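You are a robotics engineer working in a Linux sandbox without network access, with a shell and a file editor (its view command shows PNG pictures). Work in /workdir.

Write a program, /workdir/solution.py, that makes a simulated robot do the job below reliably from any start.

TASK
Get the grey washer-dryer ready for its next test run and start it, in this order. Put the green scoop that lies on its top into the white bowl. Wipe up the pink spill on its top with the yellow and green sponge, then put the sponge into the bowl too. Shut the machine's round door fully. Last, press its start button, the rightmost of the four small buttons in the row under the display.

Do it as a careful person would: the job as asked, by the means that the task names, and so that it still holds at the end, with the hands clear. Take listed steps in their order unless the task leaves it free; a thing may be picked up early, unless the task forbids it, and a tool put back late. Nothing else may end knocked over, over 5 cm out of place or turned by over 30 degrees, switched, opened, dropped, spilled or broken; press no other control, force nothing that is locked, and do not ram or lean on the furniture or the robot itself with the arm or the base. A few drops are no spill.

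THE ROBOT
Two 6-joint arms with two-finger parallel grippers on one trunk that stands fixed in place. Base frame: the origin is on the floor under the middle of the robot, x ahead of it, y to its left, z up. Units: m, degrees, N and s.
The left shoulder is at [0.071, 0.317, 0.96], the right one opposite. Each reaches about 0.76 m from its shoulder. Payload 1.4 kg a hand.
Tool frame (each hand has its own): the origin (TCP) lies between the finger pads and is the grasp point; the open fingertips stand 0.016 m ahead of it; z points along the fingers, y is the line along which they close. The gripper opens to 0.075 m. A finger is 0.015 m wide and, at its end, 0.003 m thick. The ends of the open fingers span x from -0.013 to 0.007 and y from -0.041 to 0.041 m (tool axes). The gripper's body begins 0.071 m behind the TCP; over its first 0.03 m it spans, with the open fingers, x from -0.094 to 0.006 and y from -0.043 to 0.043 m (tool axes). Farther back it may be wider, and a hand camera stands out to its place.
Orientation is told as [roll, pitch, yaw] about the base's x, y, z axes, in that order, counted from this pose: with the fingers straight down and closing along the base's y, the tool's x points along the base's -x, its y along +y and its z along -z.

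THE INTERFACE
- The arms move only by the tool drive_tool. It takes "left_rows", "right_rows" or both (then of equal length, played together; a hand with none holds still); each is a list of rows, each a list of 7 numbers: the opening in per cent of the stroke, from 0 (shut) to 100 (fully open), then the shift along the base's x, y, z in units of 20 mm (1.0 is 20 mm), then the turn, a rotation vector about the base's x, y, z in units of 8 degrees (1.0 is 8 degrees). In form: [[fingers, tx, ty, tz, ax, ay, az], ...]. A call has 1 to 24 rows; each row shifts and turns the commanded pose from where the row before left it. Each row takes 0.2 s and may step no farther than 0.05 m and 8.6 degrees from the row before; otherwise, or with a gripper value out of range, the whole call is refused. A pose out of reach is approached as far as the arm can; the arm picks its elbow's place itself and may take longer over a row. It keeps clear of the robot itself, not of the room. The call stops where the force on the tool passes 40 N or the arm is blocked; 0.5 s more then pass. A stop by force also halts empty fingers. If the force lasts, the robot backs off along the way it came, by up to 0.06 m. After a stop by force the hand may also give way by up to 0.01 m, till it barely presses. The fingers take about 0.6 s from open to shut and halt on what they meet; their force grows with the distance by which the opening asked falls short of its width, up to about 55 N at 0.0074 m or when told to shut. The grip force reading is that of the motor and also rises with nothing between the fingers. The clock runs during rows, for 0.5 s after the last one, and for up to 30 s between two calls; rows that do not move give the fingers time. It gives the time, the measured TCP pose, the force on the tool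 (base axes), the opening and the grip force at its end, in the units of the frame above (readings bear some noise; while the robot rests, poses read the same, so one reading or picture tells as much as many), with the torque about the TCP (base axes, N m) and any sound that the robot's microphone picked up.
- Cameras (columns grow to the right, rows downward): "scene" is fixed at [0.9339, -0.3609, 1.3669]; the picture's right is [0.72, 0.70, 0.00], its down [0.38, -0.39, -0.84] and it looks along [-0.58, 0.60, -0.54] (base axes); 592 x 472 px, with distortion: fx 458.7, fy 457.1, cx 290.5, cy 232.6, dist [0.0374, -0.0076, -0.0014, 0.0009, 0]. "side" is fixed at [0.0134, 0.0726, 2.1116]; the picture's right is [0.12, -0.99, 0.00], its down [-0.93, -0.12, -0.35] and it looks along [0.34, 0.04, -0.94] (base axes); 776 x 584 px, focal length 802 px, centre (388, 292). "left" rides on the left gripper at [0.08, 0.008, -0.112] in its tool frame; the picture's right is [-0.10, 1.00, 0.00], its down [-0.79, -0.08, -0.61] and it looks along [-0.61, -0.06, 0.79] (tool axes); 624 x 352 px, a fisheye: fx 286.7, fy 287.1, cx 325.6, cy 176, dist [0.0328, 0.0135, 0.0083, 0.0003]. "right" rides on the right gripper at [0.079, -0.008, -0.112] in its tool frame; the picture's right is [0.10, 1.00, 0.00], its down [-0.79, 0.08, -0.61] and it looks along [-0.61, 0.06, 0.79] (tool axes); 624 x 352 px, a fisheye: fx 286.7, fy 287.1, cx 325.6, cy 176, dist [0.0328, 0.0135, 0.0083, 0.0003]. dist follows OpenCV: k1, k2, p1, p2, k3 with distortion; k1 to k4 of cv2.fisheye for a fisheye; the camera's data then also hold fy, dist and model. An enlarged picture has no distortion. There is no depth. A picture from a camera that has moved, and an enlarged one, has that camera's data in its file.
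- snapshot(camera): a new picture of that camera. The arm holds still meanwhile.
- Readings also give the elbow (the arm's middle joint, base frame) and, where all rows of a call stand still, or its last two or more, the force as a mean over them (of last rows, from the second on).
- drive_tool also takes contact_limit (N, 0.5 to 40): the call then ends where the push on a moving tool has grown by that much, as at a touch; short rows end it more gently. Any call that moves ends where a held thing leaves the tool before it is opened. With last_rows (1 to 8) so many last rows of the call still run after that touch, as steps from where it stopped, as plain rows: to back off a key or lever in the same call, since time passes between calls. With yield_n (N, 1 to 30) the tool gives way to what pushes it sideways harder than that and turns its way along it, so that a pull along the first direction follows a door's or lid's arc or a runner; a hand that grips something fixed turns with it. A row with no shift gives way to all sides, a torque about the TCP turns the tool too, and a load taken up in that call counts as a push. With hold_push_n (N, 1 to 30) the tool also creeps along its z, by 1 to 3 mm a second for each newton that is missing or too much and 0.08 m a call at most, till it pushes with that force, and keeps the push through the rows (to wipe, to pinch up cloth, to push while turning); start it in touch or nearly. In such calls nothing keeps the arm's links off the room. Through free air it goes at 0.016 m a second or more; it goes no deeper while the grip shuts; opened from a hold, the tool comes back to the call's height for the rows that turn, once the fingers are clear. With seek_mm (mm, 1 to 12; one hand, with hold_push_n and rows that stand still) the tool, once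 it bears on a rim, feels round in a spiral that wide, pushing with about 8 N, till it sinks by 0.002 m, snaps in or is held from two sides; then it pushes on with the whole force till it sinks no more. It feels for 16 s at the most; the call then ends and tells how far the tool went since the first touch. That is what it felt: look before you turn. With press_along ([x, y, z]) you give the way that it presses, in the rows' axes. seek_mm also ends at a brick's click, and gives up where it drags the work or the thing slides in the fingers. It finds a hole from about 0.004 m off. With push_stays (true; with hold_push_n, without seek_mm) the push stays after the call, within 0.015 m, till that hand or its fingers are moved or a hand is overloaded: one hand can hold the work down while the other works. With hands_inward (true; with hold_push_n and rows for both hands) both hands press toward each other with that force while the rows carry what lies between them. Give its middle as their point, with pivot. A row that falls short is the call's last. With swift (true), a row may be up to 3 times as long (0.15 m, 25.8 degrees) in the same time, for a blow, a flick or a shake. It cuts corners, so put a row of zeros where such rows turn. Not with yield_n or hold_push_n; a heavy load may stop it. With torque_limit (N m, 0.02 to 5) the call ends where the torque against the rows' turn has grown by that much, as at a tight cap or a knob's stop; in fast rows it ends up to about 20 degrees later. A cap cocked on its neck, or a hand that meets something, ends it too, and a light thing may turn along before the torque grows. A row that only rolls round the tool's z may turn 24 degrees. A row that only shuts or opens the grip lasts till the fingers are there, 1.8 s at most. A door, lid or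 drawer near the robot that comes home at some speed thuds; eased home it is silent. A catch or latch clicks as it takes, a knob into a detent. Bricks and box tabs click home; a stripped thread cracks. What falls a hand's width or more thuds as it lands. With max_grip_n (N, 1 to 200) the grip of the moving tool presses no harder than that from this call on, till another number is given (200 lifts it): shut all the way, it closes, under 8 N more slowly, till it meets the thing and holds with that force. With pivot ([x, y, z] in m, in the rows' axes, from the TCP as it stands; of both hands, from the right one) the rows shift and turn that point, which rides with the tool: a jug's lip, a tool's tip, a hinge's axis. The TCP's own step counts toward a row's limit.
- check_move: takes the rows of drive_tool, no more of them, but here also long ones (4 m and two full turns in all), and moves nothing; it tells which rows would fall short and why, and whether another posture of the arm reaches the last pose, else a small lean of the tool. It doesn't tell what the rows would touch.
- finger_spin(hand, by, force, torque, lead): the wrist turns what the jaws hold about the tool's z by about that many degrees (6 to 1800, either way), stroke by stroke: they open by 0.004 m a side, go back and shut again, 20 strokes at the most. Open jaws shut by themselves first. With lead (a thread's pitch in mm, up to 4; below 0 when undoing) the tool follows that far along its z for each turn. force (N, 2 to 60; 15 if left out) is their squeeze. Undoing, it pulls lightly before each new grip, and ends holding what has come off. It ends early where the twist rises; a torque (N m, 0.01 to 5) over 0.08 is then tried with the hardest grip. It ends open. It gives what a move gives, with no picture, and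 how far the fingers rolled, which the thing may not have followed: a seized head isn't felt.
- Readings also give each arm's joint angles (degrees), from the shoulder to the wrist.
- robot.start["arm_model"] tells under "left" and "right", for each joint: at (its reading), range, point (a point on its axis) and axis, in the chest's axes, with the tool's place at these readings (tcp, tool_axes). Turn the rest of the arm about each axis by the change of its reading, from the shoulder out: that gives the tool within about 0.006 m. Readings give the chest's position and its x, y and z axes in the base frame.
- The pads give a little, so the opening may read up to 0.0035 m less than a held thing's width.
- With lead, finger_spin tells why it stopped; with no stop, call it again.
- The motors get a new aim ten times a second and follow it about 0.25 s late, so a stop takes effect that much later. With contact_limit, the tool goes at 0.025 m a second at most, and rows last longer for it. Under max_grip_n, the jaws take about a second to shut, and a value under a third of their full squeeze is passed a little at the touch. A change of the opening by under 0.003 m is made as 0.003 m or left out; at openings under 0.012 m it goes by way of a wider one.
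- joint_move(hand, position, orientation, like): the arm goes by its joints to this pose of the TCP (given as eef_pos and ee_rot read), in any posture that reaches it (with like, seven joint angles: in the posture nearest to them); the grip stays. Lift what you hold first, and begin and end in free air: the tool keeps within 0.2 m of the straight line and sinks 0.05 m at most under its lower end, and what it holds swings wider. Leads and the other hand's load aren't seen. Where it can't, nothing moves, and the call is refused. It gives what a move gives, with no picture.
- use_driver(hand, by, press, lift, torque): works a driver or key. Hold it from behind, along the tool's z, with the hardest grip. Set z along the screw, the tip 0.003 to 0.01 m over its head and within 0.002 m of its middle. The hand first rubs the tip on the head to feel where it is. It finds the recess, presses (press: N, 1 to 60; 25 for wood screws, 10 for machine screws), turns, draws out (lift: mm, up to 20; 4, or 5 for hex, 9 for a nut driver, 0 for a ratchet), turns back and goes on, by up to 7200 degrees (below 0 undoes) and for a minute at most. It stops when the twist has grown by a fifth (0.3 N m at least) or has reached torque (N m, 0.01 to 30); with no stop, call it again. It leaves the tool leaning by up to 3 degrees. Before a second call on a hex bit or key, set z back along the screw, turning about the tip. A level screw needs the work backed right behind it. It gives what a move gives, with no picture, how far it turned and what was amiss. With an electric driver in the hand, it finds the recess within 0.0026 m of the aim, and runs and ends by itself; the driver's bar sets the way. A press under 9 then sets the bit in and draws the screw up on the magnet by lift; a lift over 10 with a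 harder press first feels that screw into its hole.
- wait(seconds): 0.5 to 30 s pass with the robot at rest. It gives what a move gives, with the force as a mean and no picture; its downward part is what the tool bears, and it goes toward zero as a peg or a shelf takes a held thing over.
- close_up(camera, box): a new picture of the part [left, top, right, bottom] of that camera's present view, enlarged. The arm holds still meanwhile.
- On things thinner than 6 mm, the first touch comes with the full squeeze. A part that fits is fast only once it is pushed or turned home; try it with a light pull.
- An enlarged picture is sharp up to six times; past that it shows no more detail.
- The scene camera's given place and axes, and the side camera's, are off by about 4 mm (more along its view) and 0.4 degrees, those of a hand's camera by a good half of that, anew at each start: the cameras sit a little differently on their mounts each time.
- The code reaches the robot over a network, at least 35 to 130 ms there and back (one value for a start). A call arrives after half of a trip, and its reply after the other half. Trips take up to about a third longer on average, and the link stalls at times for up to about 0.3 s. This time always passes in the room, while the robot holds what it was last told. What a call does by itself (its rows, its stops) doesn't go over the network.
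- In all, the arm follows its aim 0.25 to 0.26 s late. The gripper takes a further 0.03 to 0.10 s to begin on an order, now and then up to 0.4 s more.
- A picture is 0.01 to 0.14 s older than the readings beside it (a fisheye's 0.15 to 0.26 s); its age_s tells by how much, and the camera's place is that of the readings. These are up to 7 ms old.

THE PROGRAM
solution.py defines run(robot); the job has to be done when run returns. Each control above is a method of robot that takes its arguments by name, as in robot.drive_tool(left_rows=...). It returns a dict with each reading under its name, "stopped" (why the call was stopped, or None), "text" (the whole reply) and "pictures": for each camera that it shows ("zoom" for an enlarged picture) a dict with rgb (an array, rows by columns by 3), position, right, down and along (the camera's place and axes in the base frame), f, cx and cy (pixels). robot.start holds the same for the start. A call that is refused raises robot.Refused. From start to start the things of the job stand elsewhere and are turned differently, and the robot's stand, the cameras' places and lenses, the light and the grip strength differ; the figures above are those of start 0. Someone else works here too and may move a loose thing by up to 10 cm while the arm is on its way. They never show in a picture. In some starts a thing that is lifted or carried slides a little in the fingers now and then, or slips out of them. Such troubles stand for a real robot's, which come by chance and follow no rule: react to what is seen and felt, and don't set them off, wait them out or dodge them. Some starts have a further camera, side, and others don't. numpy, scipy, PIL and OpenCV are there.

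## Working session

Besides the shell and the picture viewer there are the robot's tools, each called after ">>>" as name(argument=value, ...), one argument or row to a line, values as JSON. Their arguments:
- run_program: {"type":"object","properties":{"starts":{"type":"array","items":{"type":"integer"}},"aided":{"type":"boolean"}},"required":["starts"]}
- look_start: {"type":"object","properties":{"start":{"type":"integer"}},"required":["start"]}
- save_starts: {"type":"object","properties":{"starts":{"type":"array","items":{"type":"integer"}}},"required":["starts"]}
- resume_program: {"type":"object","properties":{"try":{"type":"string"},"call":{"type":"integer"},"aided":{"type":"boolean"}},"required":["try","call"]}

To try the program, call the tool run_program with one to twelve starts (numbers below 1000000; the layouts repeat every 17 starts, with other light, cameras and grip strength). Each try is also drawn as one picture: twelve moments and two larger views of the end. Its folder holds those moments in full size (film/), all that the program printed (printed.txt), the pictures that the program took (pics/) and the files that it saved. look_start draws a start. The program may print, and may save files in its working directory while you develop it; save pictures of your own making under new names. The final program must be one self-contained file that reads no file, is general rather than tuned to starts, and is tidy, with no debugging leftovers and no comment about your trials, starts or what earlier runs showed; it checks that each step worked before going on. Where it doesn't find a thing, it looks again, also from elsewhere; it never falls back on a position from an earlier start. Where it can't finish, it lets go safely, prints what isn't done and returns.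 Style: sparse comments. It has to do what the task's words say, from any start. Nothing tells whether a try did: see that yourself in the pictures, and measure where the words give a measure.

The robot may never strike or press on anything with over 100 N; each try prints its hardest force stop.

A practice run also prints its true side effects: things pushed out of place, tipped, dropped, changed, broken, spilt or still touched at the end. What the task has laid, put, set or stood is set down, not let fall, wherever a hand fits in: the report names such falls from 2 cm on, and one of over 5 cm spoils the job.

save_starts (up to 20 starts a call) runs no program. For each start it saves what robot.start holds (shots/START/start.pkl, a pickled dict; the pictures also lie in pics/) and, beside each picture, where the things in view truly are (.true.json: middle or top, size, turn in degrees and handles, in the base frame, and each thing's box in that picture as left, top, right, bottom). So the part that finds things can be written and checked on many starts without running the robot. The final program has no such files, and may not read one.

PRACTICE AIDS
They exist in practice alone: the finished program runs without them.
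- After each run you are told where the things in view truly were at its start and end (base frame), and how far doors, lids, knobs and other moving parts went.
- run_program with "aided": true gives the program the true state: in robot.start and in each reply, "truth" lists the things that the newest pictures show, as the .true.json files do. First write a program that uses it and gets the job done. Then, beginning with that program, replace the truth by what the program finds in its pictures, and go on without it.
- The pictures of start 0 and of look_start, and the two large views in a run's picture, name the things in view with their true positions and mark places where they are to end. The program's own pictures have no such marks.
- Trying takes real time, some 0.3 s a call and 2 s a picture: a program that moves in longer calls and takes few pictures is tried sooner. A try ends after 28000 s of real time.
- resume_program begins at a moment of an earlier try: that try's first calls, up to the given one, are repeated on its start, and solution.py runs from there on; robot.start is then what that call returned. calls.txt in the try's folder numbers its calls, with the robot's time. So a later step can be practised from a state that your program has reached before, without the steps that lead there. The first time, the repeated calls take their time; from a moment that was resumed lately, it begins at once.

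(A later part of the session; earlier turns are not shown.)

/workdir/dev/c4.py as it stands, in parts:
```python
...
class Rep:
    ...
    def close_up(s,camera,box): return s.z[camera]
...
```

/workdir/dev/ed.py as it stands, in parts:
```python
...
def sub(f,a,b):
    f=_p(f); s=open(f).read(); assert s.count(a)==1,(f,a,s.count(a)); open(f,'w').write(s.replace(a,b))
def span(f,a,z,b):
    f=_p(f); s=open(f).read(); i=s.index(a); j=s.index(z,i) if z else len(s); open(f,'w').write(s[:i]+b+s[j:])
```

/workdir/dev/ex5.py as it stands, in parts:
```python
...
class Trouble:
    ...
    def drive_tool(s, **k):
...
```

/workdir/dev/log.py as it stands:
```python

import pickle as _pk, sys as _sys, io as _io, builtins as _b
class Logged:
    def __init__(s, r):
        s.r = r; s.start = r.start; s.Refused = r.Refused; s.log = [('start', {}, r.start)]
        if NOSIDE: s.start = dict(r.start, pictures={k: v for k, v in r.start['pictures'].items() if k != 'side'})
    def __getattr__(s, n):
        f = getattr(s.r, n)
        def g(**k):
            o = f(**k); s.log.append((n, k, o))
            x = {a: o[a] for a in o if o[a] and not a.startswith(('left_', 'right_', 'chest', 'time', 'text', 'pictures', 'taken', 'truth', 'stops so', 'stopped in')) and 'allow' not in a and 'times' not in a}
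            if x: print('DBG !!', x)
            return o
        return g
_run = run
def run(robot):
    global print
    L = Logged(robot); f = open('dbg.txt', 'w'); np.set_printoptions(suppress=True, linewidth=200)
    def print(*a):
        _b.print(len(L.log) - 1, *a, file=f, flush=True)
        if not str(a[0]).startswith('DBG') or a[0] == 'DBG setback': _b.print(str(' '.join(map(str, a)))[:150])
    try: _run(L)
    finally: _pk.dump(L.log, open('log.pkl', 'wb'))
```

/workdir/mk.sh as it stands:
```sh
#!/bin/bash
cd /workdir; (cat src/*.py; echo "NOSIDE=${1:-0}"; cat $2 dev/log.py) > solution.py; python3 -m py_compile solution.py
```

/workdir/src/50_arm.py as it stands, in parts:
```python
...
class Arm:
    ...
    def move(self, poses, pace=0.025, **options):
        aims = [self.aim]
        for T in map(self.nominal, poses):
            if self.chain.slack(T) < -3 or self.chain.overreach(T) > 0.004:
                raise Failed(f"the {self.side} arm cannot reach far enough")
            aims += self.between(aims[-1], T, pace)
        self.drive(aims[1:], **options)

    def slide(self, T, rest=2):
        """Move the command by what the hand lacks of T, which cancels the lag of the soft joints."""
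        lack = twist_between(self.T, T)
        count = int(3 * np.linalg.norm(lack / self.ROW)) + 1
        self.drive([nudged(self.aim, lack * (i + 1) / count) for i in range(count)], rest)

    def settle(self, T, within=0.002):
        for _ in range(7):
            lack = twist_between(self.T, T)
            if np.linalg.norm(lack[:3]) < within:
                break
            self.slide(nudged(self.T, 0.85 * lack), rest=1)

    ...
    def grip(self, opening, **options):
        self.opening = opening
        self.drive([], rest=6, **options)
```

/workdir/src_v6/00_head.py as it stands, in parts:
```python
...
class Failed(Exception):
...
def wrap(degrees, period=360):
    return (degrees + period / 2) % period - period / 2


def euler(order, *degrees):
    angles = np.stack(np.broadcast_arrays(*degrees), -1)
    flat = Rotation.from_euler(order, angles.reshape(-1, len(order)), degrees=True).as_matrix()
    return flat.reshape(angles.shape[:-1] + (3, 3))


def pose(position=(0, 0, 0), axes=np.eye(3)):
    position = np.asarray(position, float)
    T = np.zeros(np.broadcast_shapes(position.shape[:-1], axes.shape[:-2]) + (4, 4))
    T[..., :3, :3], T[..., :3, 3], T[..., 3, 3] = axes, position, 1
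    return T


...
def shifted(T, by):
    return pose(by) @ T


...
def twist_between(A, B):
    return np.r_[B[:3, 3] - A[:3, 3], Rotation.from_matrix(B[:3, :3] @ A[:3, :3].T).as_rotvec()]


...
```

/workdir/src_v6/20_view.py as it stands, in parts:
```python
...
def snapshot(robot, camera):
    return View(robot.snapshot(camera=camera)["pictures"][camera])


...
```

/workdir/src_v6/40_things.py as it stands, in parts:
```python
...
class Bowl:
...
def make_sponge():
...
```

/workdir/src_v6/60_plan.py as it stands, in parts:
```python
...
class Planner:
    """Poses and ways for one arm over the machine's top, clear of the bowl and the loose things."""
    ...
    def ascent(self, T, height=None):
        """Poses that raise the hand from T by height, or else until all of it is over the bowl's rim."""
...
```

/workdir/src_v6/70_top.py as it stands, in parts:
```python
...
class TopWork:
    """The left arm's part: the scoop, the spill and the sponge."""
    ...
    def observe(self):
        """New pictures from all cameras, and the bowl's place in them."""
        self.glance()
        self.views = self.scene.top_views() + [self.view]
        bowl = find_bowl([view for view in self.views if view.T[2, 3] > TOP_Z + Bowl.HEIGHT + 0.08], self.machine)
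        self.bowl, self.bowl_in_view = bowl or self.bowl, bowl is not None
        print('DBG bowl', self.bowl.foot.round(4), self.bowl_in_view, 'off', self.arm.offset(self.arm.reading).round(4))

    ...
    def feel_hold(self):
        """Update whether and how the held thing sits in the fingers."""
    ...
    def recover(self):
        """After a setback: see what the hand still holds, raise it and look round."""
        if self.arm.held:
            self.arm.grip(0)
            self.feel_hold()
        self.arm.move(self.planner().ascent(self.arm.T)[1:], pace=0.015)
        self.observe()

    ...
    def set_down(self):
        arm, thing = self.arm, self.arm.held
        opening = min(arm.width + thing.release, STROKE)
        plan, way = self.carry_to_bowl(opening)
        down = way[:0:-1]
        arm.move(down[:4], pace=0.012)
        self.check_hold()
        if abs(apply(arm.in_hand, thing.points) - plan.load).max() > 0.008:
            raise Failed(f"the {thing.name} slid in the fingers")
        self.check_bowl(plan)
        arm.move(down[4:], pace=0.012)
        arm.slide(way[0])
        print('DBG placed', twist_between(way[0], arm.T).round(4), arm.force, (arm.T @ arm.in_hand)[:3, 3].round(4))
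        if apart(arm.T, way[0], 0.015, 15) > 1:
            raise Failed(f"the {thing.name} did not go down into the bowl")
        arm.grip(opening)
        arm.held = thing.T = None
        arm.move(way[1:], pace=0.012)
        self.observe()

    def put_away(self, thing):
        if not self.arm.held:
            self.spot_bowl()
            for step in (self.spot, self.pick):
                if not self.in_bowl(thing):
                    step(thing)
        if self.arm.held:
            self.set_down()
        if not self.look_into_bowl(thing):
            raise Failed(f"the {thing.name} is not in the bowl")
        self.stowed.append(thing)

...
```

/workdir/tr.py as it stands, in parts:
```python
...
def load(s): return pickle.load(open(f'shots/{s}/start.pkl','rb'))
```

View /workdir/dev/m413.png

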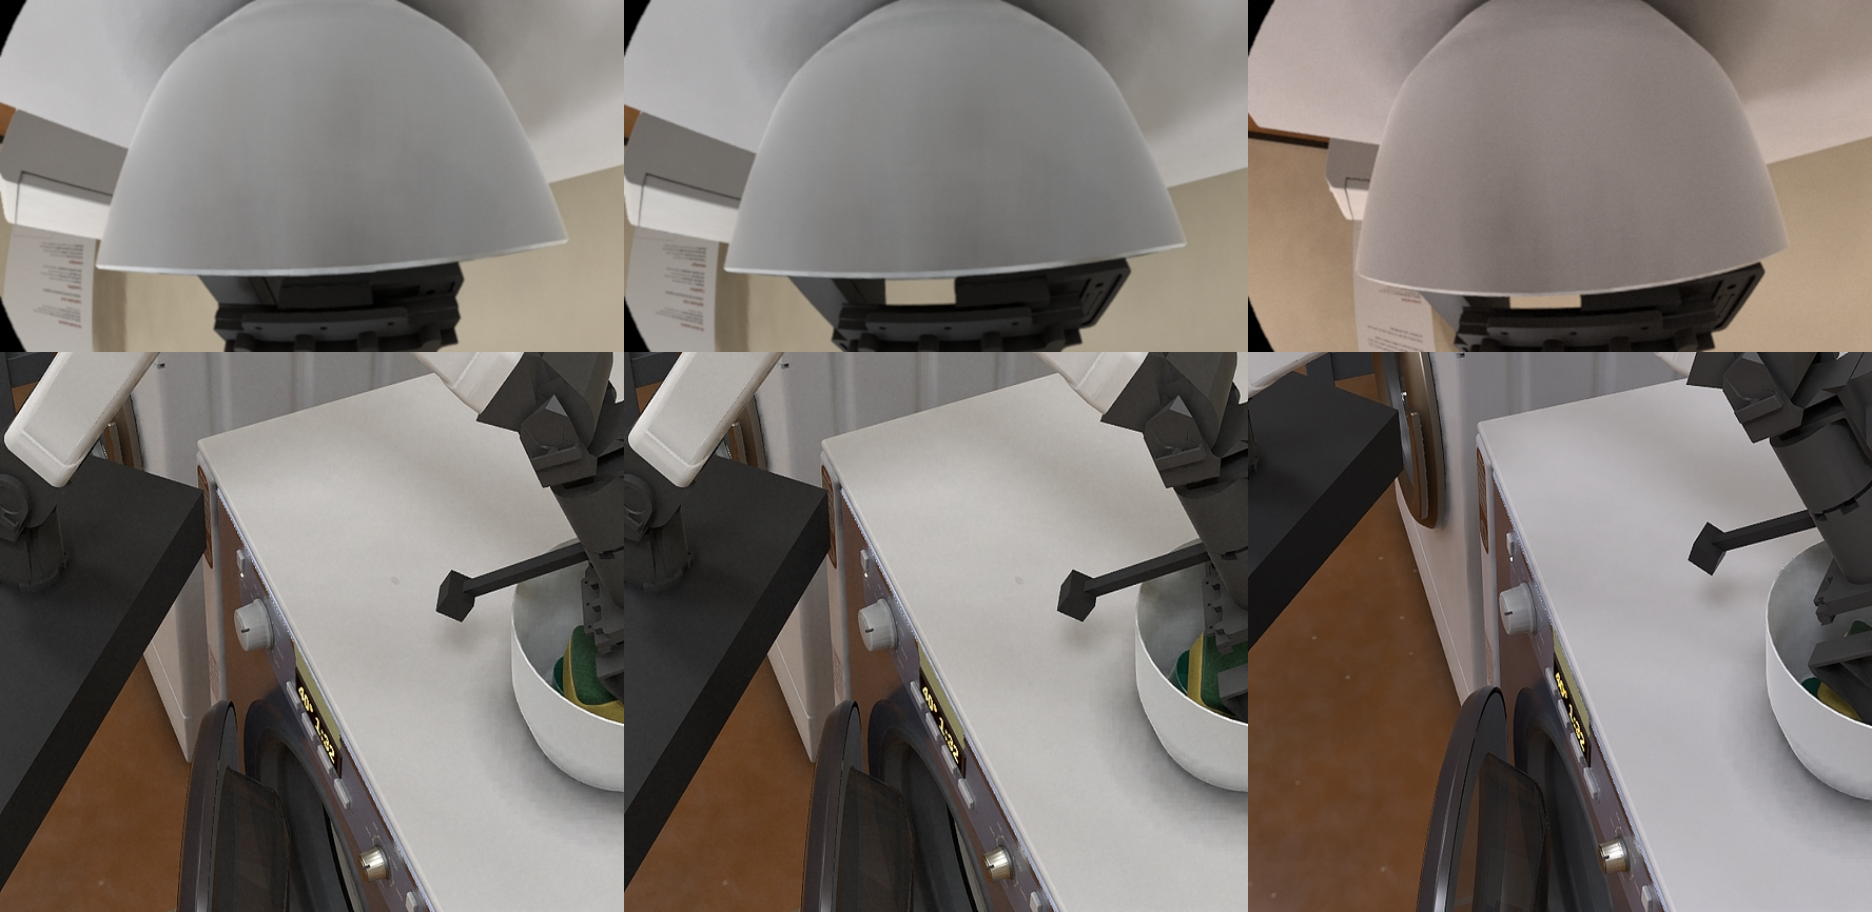

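```bash
cd /workdir && cat > solution.py <<'E'
def run(robot):
    s=robot.start
    print({k:s[k] for k in s if k.startswith('left') or k in('heard','stopped','time')})
    robot.snapshot(camera='left')
    robot.close_up(camera='scene',box=[330,140,500,300])
E
python3 - <<'E'
import json,glob
f=sorted(glob.glob('/workdir/shots/0/*.true.json')+glob.glob('/workdir/shots/0/*/*.true.json'))[0]
for t in json.load(open(f)) if isinstance(json.load(open(f)),list) else json.load(open(f)).values():
    if 'sponge' in str(t)[:80] or 'scoop' in str(t)[:80]: print(t)
E
ls -d runs/*_start* | wc -l; ls runs/*/log.pkl | tr '\n' ' '
```

```text
[{'name': 'powder scoop', 'centre': [0.651, 0.439, 0.866], 'size': [0.114, 0.042, 0.028], 'yaw': -45.0, 'tilt': 0, 'foot_top_z': [0.852, 0.88], 'handles': [[0.672, 0.418, 0.878]], 'box': [225, 370, 240, 378]}, {'name': 'weighing bowl', 'centre': [0.626, 0.266, 0.902], 'size': [0.176, 0.172, 0.1], 'yaw': -45.0, 'tilt': 0, 'foot_top_z': [0.852, 0.952], 'box': [75, 312, 200, 410]}, {'name': 'sponge', 'centre': [0.393, 0.457, 0.868], 'corners': [[0.446, 0.446, 0.855], [0.383, 0.51, 0.855], [0.34, 0.467, 0.855], [0.404, 0.404, 0.881]], 'top_z': 0.884, 'box': [146, 278, 204, 330]}, {'name': 'grey washer-dryer door', 'centre': [0.338, 0.157, 0.552], 'handles': [[0.38, -0.052, 0.552]], 'moves': 'turns', 'axis': [0.0, 0.0, -1.0], 'pivot': [0.254, 0.347, 0.552], 'now': 25.0, 'shut_open': [0.0, 135.0], 'box': [38, 139, 132, 194]}, {'name': 'grey washer-dryer start button', 'centre': [0.44, 0.178, 0.784], 'handles': [[0.438, 0.177, 0.784]], 'moves': 'slides', 'axis': [0.71, 0.71, 0.0], 'now': -0.0, 'shut_open': [0.0, 0.002]}, {'name': 'grey washer-dryer power button', 'centre': [0.28, 0.338, 0.817], 'handles': [[0.279, 0.337, 0.817]], 'moves': 'slides', 'axis':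 [0.71, 0.71, 0.0], 'now': -0.0, 'shut_open': [0.0, 0.002]}, {'name': 'grey washer-dryer program dial', 'centre': [0.312, 0.292, 0.797], 'handles': [[0.31, 0.29, 0.797]], 'moves': 'turns', 'axis': [0.71, 0.71, 0.0], 'pivot': [0.32, 0.301, 0.797], 'now': 45.0, 'shut_open': [0.0, 315.0]}, {'name': 'grey washer-dryer delay button', 'centre': [0.367, 0.25, 0.784], 'handles': [[0.366, 0.249, 0.784]], 'moves': 'slides', 'axis': [0.71, 0.71, 0.0], 'now': -0.0, 'shut_open': [0.0, 0.002]}, {'name': 'grey washer-dryer drum light button', 'centre': [0.527, 0.091, 0.814], 'handles': [[0.525, 0.09, 0.814]], 'moves': 'slides', 'axis': [0.71, 0.71, 0.0], 'now': -0.0, 'shut_open': [0.0, 0.002]}, {'name': 'grey washer-dryer rinse plus button', 'centre': [0.392, 0.226, 0.784], 'handles': [[0.39, 0.225, 0.784]], 'moves': 'slides', 'axis': [0.71, 0.71, 0.0], 'now': -0.0, 'shut_open': [0.0, 0.002]}, {'name': 'masking tape strip', 'centre': [0.401, 0.219, 0.831], 'size': [0.092, 0.021, 0.001], 'yaw': -45.0, 'tilt': 90, 'foot_top_z': [0.821, 0.842]}, {'name': 'grey washer-dryer spin dial', 'centre': [0.486, 0.121, 0.796], 'handles': [[0.485, 0.12, 0.796]], 'moves': 'turns', 'axis': [0.71, 0.71, 0.0], 'pivot': [0.493, 0.128, 0.796], 'now': 30.0, 'shut_open': [-90.0, 90.0]}, {'name': 'slim washer temperature dial', 'centre': [-0.149, 0.81, 0.762], 'handles': [[-0.15, 0.809, 0.762]], 'moves': 'turns', 'axis': [0.71, 0.71, 0.0], 'pivot': [-0.141, 0.817, 0.762], 'now': 30.0, 'shut_open': [-90.0, 90.0]}]
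122
runs/003_start0/log.pkl runs/004_start0/log.pkl runs/005_start1/log.pkl runs/006_start3/log.pkl runs/007_start0/log.pkl runs/007_start1/log.pkl runs/008_start2/log.pkl runs/008_start3/log.pkl runs/008_start4/log.pkl runs/008_start5/log.pkl runs/008_start6/log.pkl runs/008_start7/log.pkl runs/009_start10/log.pkl runs/009_start11/log.pkl runs/009_start12/log.pkl runs/009_start13/log.pkl runs/009_start14/log.pkl runs/009_start16/log.pkl runs/009_start8/log.pkl runs/009_start9/log.pkl runs/010_start10/log.pkl runs/010_start14/log.pkl runs/010_start17/log.pkl runs/010_start4/log.pkl runs/010_start7/log.pkl runs/011_start10/log.pkl runs/011_start12/log.pkl runs/011_start18/log.pkl runs/011_start29/log.pkl runs/011_start32/log.pkl runs/011_start46/log.pkl runs/012_start19/log.pkl runs/012_start20/log.pkl runs/012_start21/log.pkl runs/012_start27/log.pkl runs/012_start34/log.pkl runs/013_start19/log.pkl runs/013_start20/log.pkl runs/013_start27/log.pkl runs/014_start19/log.pkl runs/014_start20/log.pkl runs/014_start21/log.pkl runs/014_start22/log.pkl runs/014_start27/log.pkl runs/014_start34/log.pkl runs/015_start22/log.pkl runs/015_start27/log.pkl runs/015_start34/log.pkl runs/016_start19/log.pkl runs/016_start20/log.pkl runs/016_start21/log.pkl runs/016_start22/log.pkl runs/016_start27/log.pkl runs/016_start34/log.pkl runs/017_start21/log.pkl runs/017_start27/log.pkl runs/017_start34/log.pkl runs/018_start19/log.pkl runs/018_start22/log.pkl runs/018_start27/log.pkl runs/018_start34/log.pkl runs/019_start22/log.pkl runs/020_start19/log.pkl runs/020_start22/log.pkl runs/020_start34/log.pkl runs/021_start19/log.pkl runs/021_start22/log.pkl runs/022_start22/log.pkl runs/022_start27/log.pkl runs/040_start316/log.pkl 
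```

>>> resume_program(
  try="041_start413",
  call=117,
)

```text
start 413: the program ran to its end; ended at 179 s after 2 calls; force stops 0; side effects: sponge was dropped, not set down; sponge was let fall 6 cm into its place; picture: runs/045_start413/film.png
truly, at the start (base frame, m): powder scoop middle [0.581, 0.51, 0.866], turned -45.0 degrees; weighing bowl middle [0.556, 0.337, 0.902], turned -45.0 degrees; sponge middle [0.322, 0.528, 0.868]; grey washer-dryer door middle [0.267, 0.228, 0.552], turned to 25.0 degrees (shut 0.0, open 135.0); grey washer-dryer start button middle [0.369, 0.249, 0.784], slid to -0.0 (shut 0.0, open 0.002); grey washer-dryer power button middle [0.209, 0.408, 0.817], slid to -0.0 (shut 0.0, open 0.002); grey washer-dryer program dial middle [0.241, 0.363, 0.797], turned to 45.0 degrees (shut 0.0, open 315.0); grey washer-dryer delay button middle [0.297, 0.321, 0.784], slid to -0.0 (shut 0.0, open 0.002); grey washer-dryer rinse plus button middle [0.321, 0.297, 0.784], slid to -0.0 (shut 0.0, open 0.002); masking tape strip middle [0.33, 0.289, 0.831], turned -45.0 degrees; grey washer-dryer prewash button middle [0.345, 0.273, 0.784], slid to -0.0 (shut 0.0, open 0.002)
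truly, at the end (base frame, m): powder scoop middle [0.548, 0.354, 0.864], turned 10.0 degrees; weighing bowl middle [0.556, 0.337, 0.902], turned -45.0 degrees; sponge middle [0.572, 0.305, 0.905]; grey washer-dryer door middle [0.267, 0.228, 0.552], turned to 25.0 degrees (shut 0.0, open 135.0); grey washer-dryer start button middle [0.369, 0.249, 0.784], slid to -0.0 (shut 0.0, open 0.002); grey washer-dryer drum light button middle [0.456, 0.162, 0.814], slid to -0.0 (shut 0.0, open 0.002); masking tape strip middle [0.33, 0.289, 0.831], turned -45.0 degrees; grey washer-dryer spin dial middle [0.416, 0.192, 0.796], turned to 30.0 degrees (shut -90.0, open 90.0); grey washer-dryer prewash button middle [0.345, 0.273, 0.784], slid to -0.0 (shut 0.0, open 0.002); grey washer-dryer rinse plus button middle [0.321, 0.297, 0.784], slid to -0.0 (shut 0.0, open 0.002); grey washer-dryer delay button middle [0.297, 0.321, 0.784], slid to -0.0 (shut 0.0, open 0.002); grey washer-dryer program dial middle [0.241, 0.363, 0.797], turned to 45.0 degrees (shut 0.0, open 315.0)
truly, parts that move: grey washer-dryer door turns from 0 (shut) to 135 (open) degrees: 25 at the start, 25 to 25 on the way, 25 at the end; grey washer-dryer start button slides from 0 (shut) to 2 (open) mm: -0 at the start, -0 to -0 on the way, -0 at the end; grey washer-dryer power button slides from 0 (shut) to 2 (open) mm: -0 at the start, -0 to -0 on the way, -0 at the end; grey washer-dryer program dial turns from 0 (shut) to 315 (open) degrees: 45 at the start, 45 to 45 on the way, 45 at the end; grey washer-dryer delay button slides from 0 (shut) to 2 (open) mm: -0 at the start, -0 to -0 on the way, -0 at the end; grey washer-dryer rinse plus button slides from 0 (shut) to 2 (open) mm: -0 at the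 start, -0 to -0 on the way, -0 at the end; grey washer-dryer prewash button slides from 0 (shut) to 2 (open) mm: -0 at the start, -0 to -0 on the way, -0 at the end; grey washer-dryer drum light button slides from 0 (shut) to 2 (open) mm: -0 at the start, -0 to -0 on the way, -0 at the end
{'stopped': None, 'time': 179.1, 'left_eef_pos': [0.5601, 0.3366, 1.0122], 'left_ee_rot': [-1.5, -30.4, 19.2], 'left_contact_force': [-8.0, -0.2, -4.4], 'left_ft_torque': [-0.01, -0.1, -0.04], 'left_width': 0.075, 'left_finger_force': 0.1, 'left_joint angles': [-3.2, 36.4, 0.0, 51.4, 62.4, 96.5, 13.8], 'left_elbow': [0.2359, 0.31, 1.173], "left joints allow a turn about the tool's z of": [130.0, -100.0]}
```

```bash
cd /workdir && cat > solution.py <<'E'
def run(robot):
    for i in range(10):
        r=robot.close_up(camera='scene',box=[345,150,475,290])
        for t in r['truth']:
            if t['name']=='sponge': print(i,r.get('left_eef_pos'),t['centre'],t.get('corners'),t.get('top_z'))
        r=robot.drive_tool(left_rows=[[100,0,0,0.25,0,0,0]]*2)
        print('   ',r['left_eef_pos'],r['left_width'],r['left_finger_force'],r.get('heard'))
E
```

```text
(no output)
```

>>> resume_program(
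  try="041_start413",
  call=116,
  aided=true,
)

```text
start 413: the program ran to its end; ended at 185 s after 20 calls; force stops 0; side effects: none; picture: runs/046_start413/film.png
truly, at the start (base frame, m): powder scoop middle [0.581, 0.51, 0.866], turned -45.0 degrees; weighing bowl middle [0.556, 0.337, 0.902], turned -45.0 degrees; sponge middle [0.322, 0.528, 0.868]; grey washer-dryer door middle [0.267, 0.228, 0.552], turned to 25.0 degrees (shut 0.0, open 135.0); grey washer-dryer start button middle [0.369, 0.249, 0.784], slid to -0.0 (shut 0.0, open 0.002); grey washer-dryer power button middle [0.209, 0.408, 0.817], slid to -0.0 (shut 0.0, open 0.002); grey washer-dryer program dial middle [0.241, 0.363, 0.797], turned to 45.0 degrees (shut 0.0, open 315.0); grey washer-dryer delay button middle [0.297, 0.321, 0.784], slid to -0.0 (shut 0.0, open 0.002); grey washer-dryer rinse plus button middle [0.321, 0.297, 0.784], slid to -0.0 (shut 0.0, open 0.002); masking tape strip middle [0.33, 0.289, 0.831], turned -45.0 degrees; grey washer-dryer prewash button middle [0.345, 0.273, 0.784], slid to -0.0 (shut 0.0, open 0.002)
truly, at the end (base frame, m): powder scoop middle [0.554, 0.34, 0.864], turned 1.0 degrees; weighing bowl middle [0.556, 0.337, 0.902], turned -45.0 degrees; sponge middle [0.565, 0.34, 0.892]; grey washer-dryer door middle [0.267, 0.228, 0.552], turned to 25.0 degrees (shut 0.0, open 135.0); grey washer-dryer start button middle [0.369, 0.249, 0.784], slid to -0.0 (shut 0.0, open 0.002); grey washer-dryer drum light button middle [0.456, 0.162, 0.814], slid to -0.0 (shut 0.0, open 0.002); grey washer-dryer spin dial middle [0.416, 0.192, 0.796], turned to 30.0 degrees (shut -90.0, open 90.0); masking tape strip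 middle [0.33, 0.289, 0.831], turned -45.0 degrees; grey washer-dryer prewash button middle [0.345, 0.273, 0.784], slid to -0.0 (shut 0.0, open 0.002); grey washer-dryer rinse plus button middle [0.321, 0.297, 0.784], slid to -0.0 (shut 0.0, open 0.002); grey washer-dryer delay button middle [0.297, 0.321, 0.784], slid to -0.0 (shut 0.0, open 0.002); grey washer-dryer program dial middle [0.241, 0.363, 0.797], turned to 45.0 degrees (shut 0.0, open 315.0)
truly, parts that move: grey washer-dryer door turns from 0 (shut) to 135 (open) degrees: 25 at the start, 25 to 25 on the way, 25 at the end; grey washer-dryer start button slides from 0 (shut) to 2 (open) mm: -0 at the start, -0 to -0 on the way, -0 at the end; grey washer-dryer power button slides from 0 (shut) to 2 (open) mm: -0 at the start, -0 to -0 on the way, -0 at the end; grey washer-dryer program dial turns from 0 (shut) to 315 (open) degrees: 45 at the start, 45 to 45 on the way, 45 at the end; grey washer-dryer delay button slides from 0 (shut) to 2 (open) mm: -0 at the start, -0 to -0 on the way, -0 at the end; grey washer-dryer rinse plus button slides from 0 (shut) to 2 (open) mm: -0 at the start, -0 to -0 on the way, -0 at the end; grey washer-dryer prewash button slides from 0 (shut) to 2 (open) mm: -0 at the start, -0 to -0 on the way, -0 at the end; grey washer-dryer drum light button slides from 0 (shut) to 2 (open) mm: -0 at the start, -0 to -0 on the way, -0 at the end
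0 None [0.565, 0.335, 0.892] [[0.604, 0.374, 0.894], [0.513, 0.354, 0.897], [0.526, 0.296, 0.889], [0.617, 0.316, 0.887]] 0.923
    [0.5567, 0.3373, 0.898] 0.075 0.1 None
1 None [0.564, 0.337, 0.892] [[0.604, 0.375, 0.894], [0.513, 0.357, 0.897], [0.524, 0.299, 0.89], [0.616, 0.316, 0.887]] 0.923
    [0.5578, 0.3372, 0.9073] 0.075 0.0 None
2 None [0.565, 0.34, 0.892] [[0.606, 0.377, 0.891], [0.514, 0.362, 0.895], [0.524, 0.303, 0.892], [0.616, 0.318, 0.888]] 0.922
    [0.5576, 0.3376, 0.9139] 0.075 0.0 None
3 None [0.565, 0.34, 0.892] [[0.606, 0.377, 0.891], [0.514, 0.362, 0.895], [0.524, 0.303, 0.892], [0.616, 0.318, 0.888]] 0.922
    [0.5563, 0.3364, 0.9214] 0.075 0.0 None
4 None [0.565, 0.34, 0.892] [[0.606, 0.377, 0.891], [0.514, 0.361, 0.895], [0.524, 0.302, 0.892], [0.616, 0.318, 0.888]] 0.922
    [0.5569, 0.337, 0.9292] 0.075 0.0 None
5 None [0.565, 0.34, 0.892] [[0.606, 0.377, 0.891], [0.514, 0.361, 0.895], [0.524, 0.302, 0.892], [0.616, 0.318, 0.888]] 0.922
    [0.5568, 0.3368, 0.9378] 0.075 0.1 None
6 None [0.565, 0.34, 0.892] [[0.606, 0.377, 0.891], [0.514, 0.361, 0.895], [0.524, 0.302, 0.892], [0.616, 0.318, 0.888]] 0.922
    [0.5576, 0.3375, 0.9501] 0.075 0.1 None
7 None [0.565, 0.34, 0.892] [[0.606, 0.377, 0.891], [0.514, 0.361, 0.895], [0.524, 0.302, 0.892], [0.616, 0.318, 0.888]] 0.922
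    [0.5585, 0.3366, 0.9629] 0.075 0.0 None
8 None [0.565, 0.34, 0.892] [[0.606, 0.377, 0.891], [0.514, 0.361, 0.895], [0.524, 0.302, 0.892], [0.616, 0.318, 0.888]] 0.922
    [0.5575, 0.3376, 0.9726] 0.075 0.0 None
9 None [0.565, 0.34, 0.892] [[0.606, 0.377, 0.891], [0.514, 0.361, 0.895], [0.524, 0.302, 0.892], [0.616, 0.318, 0.888]] 0.922
    [0.5581, 0.3373, 0.9864] 0.075 0.1 None
```

>>> resume_program(
  try="041_start426",
  call=120,
  aided=true,
)

```text
start 426: the program ran to its end; ended at 202 s after 20 calls; force stops 0; side effects: sponge is still touched; picture: runs/047_start426/film.png
truly, at the start (base frame, m): powder scoop middle [0.687, 0.474, 0.866], turned -45.0 degrees; weighing bowl middle [0.662, 0.301, 0.902], turned -45.0 degrees; sponge middle [0.429, 0.492, 0.868]; grey washer-dryer door middle [0.373, 0.192, 0.552], turned to 25.0 degrees (shut 0.0, open 135.0); grey washer-dryer start button middle [0.475, 0.213, 0.784], slid to -0.0 (shut 0.0, open 0.002); grey washer-dryer power button middle [0.315, 0.373, 0.817], slid to -0.0 (shut 0.0, open 0.002); grey washer-dryer program dial middle [0.347, 0.327, 0.797], turned to 45.0 degrees (shut 0.0, open 315.0); grey washer-dryer delay button middle [0.403, 0.285, 0.784], slid to -0.0 (shut 0.0, open 0.002); slim washer temperature dial middle [-0.113, 0.846, 0.762], turned to 30.0 degrees (shut -90.0, open 90.0); grey washer-dryer rinse plus button middle [0.427, 0.261, 0.784], slid to -0.0 (shut 0.0, open 0.002); masking tape strip middle [0.436, 0.254, 0.831], turned -45.0 degrees
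truly, at the end (base frame, m): powder scoop middle [0.659, 0.29, 0.864], turned 26.0 degrees; weighing bowl middle [0.662, 0.301, 0.902], turned -45.0 degrees; sponge middle [0.669, 0.314, 0.914]; grey washer-dryer door middle [0.373, 0.192, 0.552], turned to 25.0 degrees (shut 0.0, open 135.0); grey washer-dryer start button middle [0.475, 0.213, 0.784], slid to -0.0 (shut 0.0, open 0.002); grey washer-dryer drum light button middle [0.562, 0.126, 0.814], slid to -0.0 (shut 0.0, open 0.002); grey washer-dryer spin dial middle [0.522, 0.157, 0.796], turned to 30.0 degrees (shut -90.0, open 90.0); masking tape strip middle [0.436, 0.254, 0.831], turned -45.0 degrees; grey washer-dryer prewash button middle [0.451, 0.237, 0.784], slid to -0.0 (shut 0.0, open 0.002); grey washer-dryer rinse plus button middle [0.427, 0.261, 0.784], slid to -0.0 (shut 0.0, open 0.002); grey washer-dryer delay button middle [0.403, 0.285, 0.784], slid to -0.0 (shut 0.0, open 0.002); grey washer-dryer program dial middle [0.347, 0.327, 0.797], turned to 45.0 degrees (shut 0.0, open 315.0); grey washer-dryer drum middle [0.682, 0.491, 0.557], turned to 0.0 degrees (shut 0.0, open 360.0)
truly, parts that move: grey washer-dryer door turns from 0 (shut) to 135 (open) degrees: 25 at the start, 25 to 25 on the way, 25 at the end; grey washer-dryer start button slides from 0 (shut) to 2 (open) mm: -0 at the start, -0 to -0 on the way, -0 at the end; grey washer-dryer power button slides from 0 (shut) to 2 (open) mm: -0 at the start, -0 to -0 on the way, -0 at the end; grey washer-dryer program dial turns from 0 (shut) to 315 (open) degrees: 45 at the start, 45 to 45 on the way, 45 at the end; grey washer-dryer delay button slides from 0 (shut) to 2 (open) mm: -0 at the start, -0 to -0 on the way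, -0 at the end; slim washer temperature dial turns from -90 (shut) to 90 (open) degrees: 30 at the start, 30 to 30 on the way, 30 at the end; grey washer-dryer rinse plus button slides from 0 (shut) to 2 (open) mm: -0 at the start, -0 to -0 on the way, -0 at the end; grey washer-dryer drum light button slides from 0 (shut) to 2 (open) mm: -0 at the start, -0 to -0 on the way, -0 at the end
0 None [0.672, 0.307, 0.889] [[0.717, 0.338, 0.883], [0.624, 0.335, 0.882], [0.626, 0.276, 0.894], [0.72, 0.28, 0.895]] 0.919
    [0.6646, 0.3056, 0.9073] 0.0746 0.1 None
1 None [0.672, 0.307, 0.888] [[0.717, 0.339, 0.883], [0.624, 0.334, 0.882], [0.627, 0.275, 0.894], [0.72, 0.281, 0.894]] 0.919
    [0.663, 0.3053, 0.9131] 0.0746 0.1 None
2 None [0.672, 0.307, 0.889] [[0.715, 0.343, 0.885], [0.622, 0.331, 0.888], [0.629, 0.272, 0.893], [0.722, 0.283, 0.89]] 0.919
    [0.6626, 0.3046, 0.9241] 0.0746 0.1 None
3 None [0.673, 0.31, 0.894] [[0.714, 0.347, 0.895], [0.622, 0.331, 0.899], [0.632, 0.272, 0.892], [0.723, 0.288, 0.888]] 0.925
    [0.6628, 0.3053, 0.9385] 0.0746 0.1 None
4 None [0.677, 0.312, 0.911] [[0.716, 0.351, 0.917], [0.625, 0.33, 0.916], [0.638, 0.273, 0.904], [0.729, 0.294, 0.904]] 0.941
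    [0.662, 0.3049, 0.9418] 0.0746 0.0 None
5 None [0.676, 0.312, 0.91] [[0.716, 0.35, 0.918], [0.625, 0.331, 0.917], [0.637, 0.274, 0.903], [0.728, 0.293, 0.903]] 0.942
    [0.6607, 0.3049, 0.9458] 0.0746 0.1 None
6 None [0.677, 0.313, 0.913] [[0.708, 0.357, 0.899], [0.625, 0.331, 0.921], [0.646, 0.269, 0.928], [0.729, 0.295, 0.904]] 0.945
    [0.6573, 0.3044, 0.9473] 0.0746 0.0 None
7 None [0.677, 0.313, 0.915] [[0.705, 0.358, 0.9], [0.624, 0.329, 0.923], [0.648, 0.268, 0.93], [0.729, 0.298, 0.907]] 0.947
    [0.6577, 0.3048, 0.9514] 0.0746 0.2 None
8 None [0.678, 0.313, 0.92] [[0.706, 0.359, 0.904], [0.625, 0.328, 0.927], [0.65, 0.268, 0.935], [0.731, 0.299, 0.911]] 0.951
    [0.652, 0.3044, 0.938] 0.0746 0.0 None
9 None [0.669, 0.312, 0.908] [[0.709, 0.35, 0.915], [0.618, 0.331, 0.916], [0.629, 0.275, 0.9], [0.721, 0.294, 0.898]] 0.94
    [0.6522, 0.305, 0.9482] 0.0746 0.1 None
```

```bash
cd /workdir && cat > dev/ex10.py <<'E'
def sp(robot):
    r = robot.close_up(camera='scene', box=[330, 140, 500, 300])
    t = [t for t in r['truth'] if t['name'] == 'sponge'][0]
    c = np.array(t['corners']); e = [c[0] - c[1], c[1] - c[2]]; e.sort(key=np.linalg.norm)
    return t['centre'], round(float(wrap(np.degrees(np.arctan2(e[1][1], e[1][0])), 180))), t['top_z']
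def run(robot):
    import builtins; P = builtins.print
    if 'left' not in robot.start['pictures']: robot.start['pictures'].update(robot.snapshot(camera='left')['pictures'])
    arm = Arm(robot, 'left'); T0 = arm.T
    for k, a in enumerate([0, 25, -25, 30, -30, 20, -20, 35]):
        arm.grip(STROKE)
        s0 = sp(robot)
        T1 = pose(T0[:3, 3], euler('z', a) @ T0[:3, :3])
        arm.slide(T1)
        arm.settle(shifted(T1, 0.016 * UP), 0.003)
        s1 = sp(robot)
        arm.grip(0, max_grip_n=11); w = arm.width
        arm.grip(STROKE)
        s2 = sp(robot)
        P(a, s0, '| up', round(arm.T[2, 3] - T0[2, 3], 3), s1, '| w', w, s2)
        arm.settle(T1, 0.004)
        arm.grip(0)
        arm.slide(shifted(T1, 0.01 * UP)); arm.slide(shifted(T0, 0.01 * UP)); arm.slide(T0); arm.slide(T0)
E
./mk.sh 0 dev/ex10.py
```

```text
(no output)
```

>>> resume_program(
  try="041_start413",
  call=115,
  aided=true,
)

```text
start 413: the program ran to its end; ended at 451 s after 149 calls; force stops 0; side effects: weighing bowl was pushed out of place; picture: runs/048_start413/film.png
truly, at the start (base frame, m): powder scoop middle [0.581, 0.51, 0.866], turned -45.0 degrees; weighing bowl middle [0.556, 0.337, 0.902], turned -45.0 degrees; sponge middle [0.322, 0.528, 0.868]; grey washer-dryer door middle [0.267, 0.228, 0.552], turned to 25.0 degrees (shut 0.0, open 135.0); grey washer-dryer start button middle [0.369, 0.249, 0.784], slid to -0.0 (shut 0.0, open 0.002); grey washer-dryer power button middle [0.209, 0.408, 0.817], slid to -0.0 (shut 0.0, open 0.002); grey washer-dryer program dial middle [0.241, 0.363, 0.797], turned to 45.0 degrees (shut 0.0, open 315.0); grey washer-dryer delay button middle [0.297, 0.321, 0.784], slid to -0.0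 (shut 0.0, open 0.002); grey washer-dryer rinse plus button middle [0.321, 0.297, 0.784], slid to -0.0 (shut 0.0, open 0.002); masking tape strip middle [0.33, 0.289, 0.831], turned -45.0 degrees; grey washer-dryer prewash button middle [0.345, 0.273, 0.784], slid to -0.0 (shut 0.0, open 0.002)
truly, at the end (base frame, m): powder scoop middle [0.523, 0.319, 0.864], turned -79.0 degrees; weighing bowl middle [0.539, 0.317, 0.902], turned -94.0 degrees; sponge middle [0.53, 0.278, 0.899]; grey washer-dryer door middle [0.267, 0.228, 0.552], turned to 25.0 degrees (shut 0.0, open 135.0); grey washer-dryer start button middle [0.369, 0.249, 0.784], slid to -0.0 (shut 0.0, open 0.002); grey washer-dryer drum light button middle [0.456, 0.162, 0.814], slid to -0.0 (shut 0.0, open 0.002); grey washer-dryer spin dial middle [0.416, 0.192, 0.796], turned to 30.0 degrees (shut -90.0, open 90.0); masking tape strip middle [0.33, 0.289, 0.831], turned -45.0 degrees; grey washer-dryer prewash button middle [0.345, 0.273, 0.784], slid to -0.0 (shut 0.0, open 0.002); grey washer-dryer rinse plus button middle [0.321, 0.297, 0.784], slid to -0.0 (shut 0.0, open 0.002); grey washer-dryer delay button middle [0.297, 0.321, 0.784], slid to -0.0 (shut 0.0, open 0.002); grey washer-dryer program dial middle [0.241, 0.363, 0.797], turned to 45.0 degrees (shut 0.0, open 315.0); grey washer-dryer drum middle [0.576, 0.526, 0.557], turned to 0.0 degrees (shut 0.0, open 360.0)
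truly, parts that move: grey washer-dryer door turns from 0 (shut) to 135 (open) degrees: 25 at the start, 25 to 25 on the way, 25 at the end; grey washer-dryer start button slides from 0 (shut) to 2 (open) mm: -0 at the start, -0 to -0 on the way, -0 at the end; grey washer-dryer power button slides from 0 (shut) to 2 (open) mm: -0 at the start, -0 to -0 on the way, -0 at the end; grey washer-dryer program dial turns from 0 (shut) to 315 (open) degrees: 45 at the start, 45 to 45 on the way, 45 at the end; grey washer-dryer delay button slides from 0 (shut) to 2 (open) mm: -0 at the start, -0 to -0 on the way, -0 at the end; grey washer-dryer rinse plus button slides from 0 (shut) to 2 (open) mm: -0 at the start, -0 to -0 on the way, -0 at the end; grey washer-dryer prewash button slides from 0 (shut) to 2 (open) mm: -0 at the start, -0 to -0 on the way, -0 at the end; grey washer-dryer drum light button slides from 0 (shut) to 2 (open) mm: -0 at the start, -0 to -0 on the way, -0 at the end
0 ([0.565, 0.335, 0.892], 12, 0.923) | up 0.02 ([0.566, 0.339, 0.892], 10, 0.922) | w 0.0044 ([0.565, 0.324, 0.889], 22, 0.922)
25 ([0.568, 0.316, 0.89], 22, 0.925) | up 0.019 ([0.568, 0.324, 0.884], 37, 0.913) | w 0.0009 ([0.581, 0.31, 0.884], 33, 0.913)
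-25 ([0.568, 0.304, 0.88], 19, 0.907) | up 0.02 ([0.545, 0.302, 0.883], 6, 0.911) | w 0.0003 ([0.545, 0.311, 0.884], 10, 0.912)
30 ([0.555, 0.308, 0.881], 23, 0.908) | up 0.015 ([0.562, 0.31, 0.884], 25, 0.913) | w 0.0024 ([0.579, 0.296, 0.882], 27, 0.91)
-30 ([0.567, 0.27, 0.901], 27, 0.942) | up 0.016 ([0.531, 0.284, 0.898], -9, 0.935) | w 0.0 ([0.531, 0.284, 0.898], -9, 0.935)
20 ([0.537, 0.277, 0.898], -9, 0.936) | up 0.018 ([0.537, 0.277, 0.898], -9, 0.936) | w 0.0 ([0.537, 0.277, 0.898], -9, 0.936)
-20 ([0.537, 0.276, 0.898], -8, 0.936) | up 0.017 ([0.529, 0.281, 0.898], -18, 0.936) | w 0.0 ([0.529, 0.281, 0.898], -18, 0.936)
35 ([0.529, 0.281, 0.898], -18, 0.936) | up 0.014 ([0.529, 0.278, 0.899], -16, 0.937) | w 0.0 ([0.529, 0.278, 0.899], -16, 0.937)
```

```bash
cd /workdir/dev && cat ed.py && python3 - <<'E'
from ed import *
sub('70_top','''        arm.grip(opening)
        arm.held = thing.T = None
        arm.move(way[1:], pace=0.012)
        self.observe()
''','''        self.let_go(way, opening)
        self.observe()

    def let_go(self, way, opening):
        """A thing that tilts may jam between the open fingers: rise a little and feel for it before going on."""
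        arm, thing = self.arm, self.arm.held
        for level in range(3):
            arm.grip(opening)
            arm.move(way[level + 1:level + 4], pace=0.012, rest=0)
            arm.slide(way[level + 3], rest=0)
            arm.grip(0, max_grip_n=5)
            print('DBG feel', level, arm.width, twist_between(way[level + 3], arm.T).round(4))
            if arm.width < 0.008:
                arm.grip(opening)
                arm.held = thing.T = None
                return arm.move(way[level + 4:], pace=0.012)
            arm.move(way[level + 2:level:-1], pace=0.008)
        raise Failed(f"the {thing.name} stays between the fingers")
''')
sub('70_top','''            self.arm.grip(0)
            self.feel_hold()''','''            self.arm.grip(0, max_grip_n=self.arm.held.squeeze)
            self.feel_hold()''')
E
cd .. && cat > dev/ex10.py <<'E'
def sp(robot):
    r = robot.close_up(camera='scene', box=[330, 140, 500, 300])
    t = [t for t in r['truth'] if t['name'] == 'sponge'][0]
    c = np.array(t['corners']); e = [c[0] - c[1], c[1] - c[2]]; e.sort(key=np.linalg.norm)
    return t['centre'], round(float(wrap(np.degrees(np.arctan2(e[1][1], e[1][0])), 180))), t['top_z']
_grip = Arm.grip
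def grip(self, opening, **k):
    import builtins
    a = sp(self.robot); _grip(self, opening, **k)
    builtins.print(opening, self.T[:3, 3].round(3), a, '->', self.width, sp(self.robot), self.force)
Arm.grip = grip
def run(robot):
    if 'left' not in robot.start['pictures']: robot.start['pictures'].update(robot.snapshot(camera='left')['pictures'])
    arm = Arm(robot, 'left')
    r = robot.close_up(camera='scene', box=[330, 140, 500, 300])
    top = TopWork.__new__(TopWork); top.arm = arm
    bowl = Bowl([t for t in r['truth'] if 'bowl' in t['name']][0]['centre'])
    arm.held = make_sponge(); c, yaw, _ = sp(robot)
    arm.in_hand = inv(arm.T) @ pose(c, euler('z', yaw))
    way = Planner(arm, None, bowl, [], STROKE).ascent(arm.T)
    top.let_go(way, STROKE)
E
./mk.sh 0 dev/ex10.py
```

```text
def _p(f): return '/workdir/'+(f if '/' in f else f'src/{f}.py')
def sub(f,a,b):
    f=_p(f); s=open(f).read(); assert s.count(a)==1,(f,a,s.count(a)); open(f,'w').write(s.replace(a,b))
def span(f,a,z,b):
    f=_p(f); s=open(f).read(); i=s.index(a); j=s.index(z,i) if z else len(s); open(f,'w').write(s[:i]+b+s[j:])
```

>>> resume_program(
  try="041_start426",
  call=119,
  aided=true,
)

```text
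start 426: the program ran to its end; ended at 207 s after 15 calls; force stops 0; side effects: none; picture: runs/049_start426/film.png
truly, at the start (base frame, m): powder scoop middle [0.687, 0.474, 0.866], turned -45.0 degrees; weighing bowl middle [0.662, 0.301, 0.902], turned -45.0 degrees; sponge middle [0.429, 0.492, 0.868]; grey washer-dryer door middle [0.373, 0.192, 0.552], turned to 25.0 degrees (shut 0.0, open 135.0); grey washer-dryer start button middle [0.475, 0.213, 0.784], slid to -0.0 (shut 0.0, open 0.002); grey washer-dryer power button middle [0.315, 0.373, 0.817], slid to -0.0 (shut 0.0, open 0.002); grey washer-dryer program dial middle [0.347, 0.327, 0.797], turned to 45.0 degrees (shut 0.0, open 315.0); grey washer-dryer delay button middle [0.403, 0.285, 0.784], slid to -0.0 (shut 0.0, open 0.002); slim washer temperature dial middle [-0.113, 0.846, 0.762], turned to 30.0 degrees (shut -90.0, open 90.0); grey washer-dryer rinse plus button middle [0.427, 0.261, 0.784], slid to -0.0 (shut 0.0, open 0.002); masking tape strip middle [0.436, 0.254, 0.831], turned -45.0 degrees
truly, at the end (base frame, m): powder scoop middle [0.659, 0.291, 0.864], turned 25.0 degrees; weighing bowl middle [0.662, 0.301, 0.902], turned -45.0 degrees; sponge middle [0.676, 0.303, 0.889]; grey washer-dryer door middle [0.373, 0.192, 0.552], turned to 25.0 degrees (shut 0.0, open 135.0); grey washer-dryer start button middle [0.475, 0.213, 0.784], slid to -0.0 (shut 0.0, open 0.002); grey washer-dryer drum light button middle [0.562, 0.126, 0.814], slid to -0.0 (shut 0.0, open 0.002); masking tape strip middle [0.436, 0.254, 0.831], turned -45.0 degrees; grey washer-dryer spin dial middle [0.522, 0.157, 0.796], turned to 30.0 degrees (shut -90.0, open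 90.0); grey washer-dryer prewash button middle [0.451, 0.237, 0.784], slid to -0.0 (shut 0.0, open 0.002); grey washer-dryer rinse plus button middle [0.427, 0.261, 0.784], slid to -0.0 (shut 0.0, open 0.002); grey washer-dryer delay button middle [0.403, 0.285, 0.784], slid to -0.0 (shut 0.0, open 0.002); grey washer-dryer program dial middle [0.347, 0.327, 0.797], turned to 45.0 degrees (shut 0.0, open 315.0); grey washer-dryer power button middle [0.315, 0.373, 0.817], slid to -0.0 (shut 0.0, open 0.002)
truly, parts that move: grey washer-dryer door turns from 0 (shut) to 135 (open) degrees: 25 at the start, 25 to 25 on the way, 25 at the end; grey washer-dryer start button slides from 0 (shut) to 2 (open) mm: -0 at the start, -0 to -0 on the way, -0 at the end; grey washer-dryer power button slides from 0 (shut) to 2 (open) mm: -0 at the start, -0 to -0 on the way, -0 at the end; grey washer-dryer program dial turns from 0 (shut) to 315 (open) degrees: 45 at the start, 45 to 45 on the way, 45 at the end; grey washer-dryer delay button slides from 0 (shut) to 2 (open) mm: -0 at the start, -0 to -0 on the way, -0 at the end; slim washer temperature dial turns from -90 (shut) to 90 (open) degrees: 30 at the start, 30 to 30 on the way, 30 at the end; grey washer-dryer rinse plus button slides from 0 (shut) to 2 (open) mm: -0 at the start, -0 to -0 on the way, -0 at the end; grey washer-dryer prewash button slides from 0 (shut) to 2 (open) mm: -0 at the start, -0 to -0 on the way, -0 at the end
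0.075 [0.666 0.306 0.904] ([0.665, 0.305, 0.901], 0, 0.92) -> 0.0746 ([0.676, 0.303, 0.889], 6, 0.919) [-6.8  0.1  0.2]
0 [0.664 0.305 0.948] ([0.676, 0.303, 0.889], 6, 0.919) -> 0.0 ([0.676, 0.303, 0.889], 6, 0.919) [ 0.9  0.4 -0.3]
0.075 [0.664 0.305 0.948] ([0.676, 0.303, 0.889], 6, 0.919) -> 0.075 ([0.676, 0.303, 0.889], 6, 0.919) [ 4.3 -0.4  0.3]
```

>>> resume_program(
  try="041_start426",
  call=120,
  aided=true,
)

```text
start 426: the program ran to its end; ended at 209 s after 15 calls; force stops 0; side effects: none; picture: runs/050_start426/film.png
truly, at the start (base frame, m): powder scoop middle [0.687, 0.474, 0.866], turned -45.0 degrees; weighing bowl middle [0.662, 0.301, 0.902], turned -45.0 degrees; sponge middle [0.429, 0.492, 0.868]; grey washer-dryer door middle [0.373, 0.192, 0.552], turned to 25.0 degrees (shut 0.0, open 135.0); grey washer-dryer start button middle [0.475, 0.213, 0.784], slid to -0.0 (shut 0.0, open 0.002); grey washer-dryer power button middle [0.315, 0.373, 0.817], slid to -0.0 (shut 0.0, open 0.002); grey washer-dryer program dial middle [0.347, 0.327, 0.797], turned to 45.0 degrees (shut 0.0, open 315.0); grey washer-dryer delay button middle [0.403, 0.285, 0.784], slid to -0.0 (shut 0.0, open 0.002); slim washer temperature dial middle [-0.113, 0.846, 0.762], turned to 30.0 degrees (shut -90.0, open 90.0); grey washer-dryer rinse plus button middle [0.427, 0.261, 0.784], slid to -0.0 (shut 0.0, open 0.002); masking tape strip middle [0.436, 0.254, 0.831], turned -45.0 degrees
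truly, at the end (base frame, m): powder scoop middle [0.659, 0.29, 0.864], turned 25.0 degrees; weighing bowl middle [0.662, 0.301, 0.902], turned -45.0 degrees; sponge middle [0.673, 0.31, 0.888]; grey washer-dryer door middle [0.373, 0.192, 0.552], turned to 25.0 degrees (shut 0.0, open 135.0); grey washer-dryer start button middle [0.475, 0.213, 0.784], slid to -0.0 (shut 0.0, open 0.002); grey washer-dryer drum light button middle [0.562, 0.126, 0.814], slid to -0.0 (shut 0.0, open 0.002); masking tape strip middle [0.436, 0.254, 0.831], turned -45.0 degrees; grey washer-dryer spin dial middle [0.522, 0.157, 0.796], turned to 30.0 degrees (shut -90.0, open 90.0); grey washer-dryer prewash button middle [0.451, 0.237, 0.784], slid to -0.0 (shut 0.0, open 0.002); grey washer-dryer rinse plus button middle [0.427, 0.261, 0.784], slid to -0.0 (shut 0.0, open 0.002); grey washer-dryer delay button middle [0.403, 0.285, 0.784], slid to -0.0 (shut 0.0, open 0.002); grey washer-dryer program dial middle [0.347, 0.327, 0.797], turned to 45.0 degrees (shut 0.0, open 315.0)
truly, parts that move: grey washer-dryer door turns from 0 (shut) to 135 (open) degrees: 25 at the start, 25 to 25 on the way, 25 at the end; grey washer-dryer start button slides from 0 (shut) to 2 (open) mm: -0 at the start, -0 to -0 on the way, -0 at the end; grey washer-dryer power button slides from 0 (shut) to 2 (open) mm: -0 at the start, -0 to -0 on the way, -0 at the end; grey washer-dryer program dial turns from 0 (shut) to 315 (open) degrees: 45 at the start, 45 to 45 on the way, 45 at the end; grey washer-dryer delay button slides from 0 (shut) to 2 (open) mm: -0 at the start, -0 to -0 on the way, -0 at the end; slim washer temperature dial turns from -90 (shut) to 90 (open) degrees: 30 at the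 start, 30 to 30 on the way, 30 at the end; grey washer-dryer rinse plus button slides from 0 (shut) to 2 (open) mm: -0 at the start, -0 to -0 on the way, -0 at the end; grey washer-dryer drum light button slides from 0 (shut) to 2 (open) mm: -0 at the start, -0 to -0 on the way, -0 at the end
0.075 [0.666 0.306 0.904] ([0.672, 0.307, 0.888], 2, 0.919) -> 0.0746 ([0.672, 0.307, 0.888], 3, 0.919) [-5.4  0.9 -0.4]
0 [0.666 0.305 0.947] ([0.679, 0.312, 0.906], 17, 0.937) -> 0.0 ([0.673, 0.31, 0.888], 28, 0.918) [ 0.8  0.  -0.6]
0.075 [0.665 0.306 0.945] ([0.673, 0.31, 0.888], 28, 0.918) -> 0.075 ([0.673, 0.31, 0.888], 28, 0.918) [ 1.7 -0.4  0.1]
```

```bash
cd /workdir/dev && python3 - <<'E'
from ed import *
span('70_top','''    def let_go(''','''    def put_away''','''    def let_go(self, way, opening):
        """A thing that tilts may jam between the open fingers: rise a little and feel for it before going on."""
        arm, thing = self.arm, self.arm.held
        for lowered in way[1:4]:
            arm.grip(opening)
            above = [T for T in way if T[2, 3] > arm.T[2, 3] + 0.028]
            arm.settle(above[0], 0.003)
            arm.grip(0, max_grip_n=5)
            print('DBG feel', arm.width, round(arm.T[2, 3] - way[0][2, 3], 4))
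            if arm.width < 0.008:
                arm.grip(opening)
                arm.held = thing.T = None
                return arm.move(above[1:], pace=0.012)
            arm.move([lowered], pace=0.008)
        raise Failed(f"the {thing.name} stays between the fingers")

''')
sub('dev/ex10.py','''    a = sp(self.robot);''','''    global FIRST
    if FIRST: opening, FIRST = 0.061, False
    a = sp(self.robot);''')
sub('dev/ex10.py','''_grip = Arm.grip''','''_grip = Arm.grip; FIRST = True''')
E
cd .. && ./mk.sh 0 dev/ex10.py
```

```text
(no output)
```

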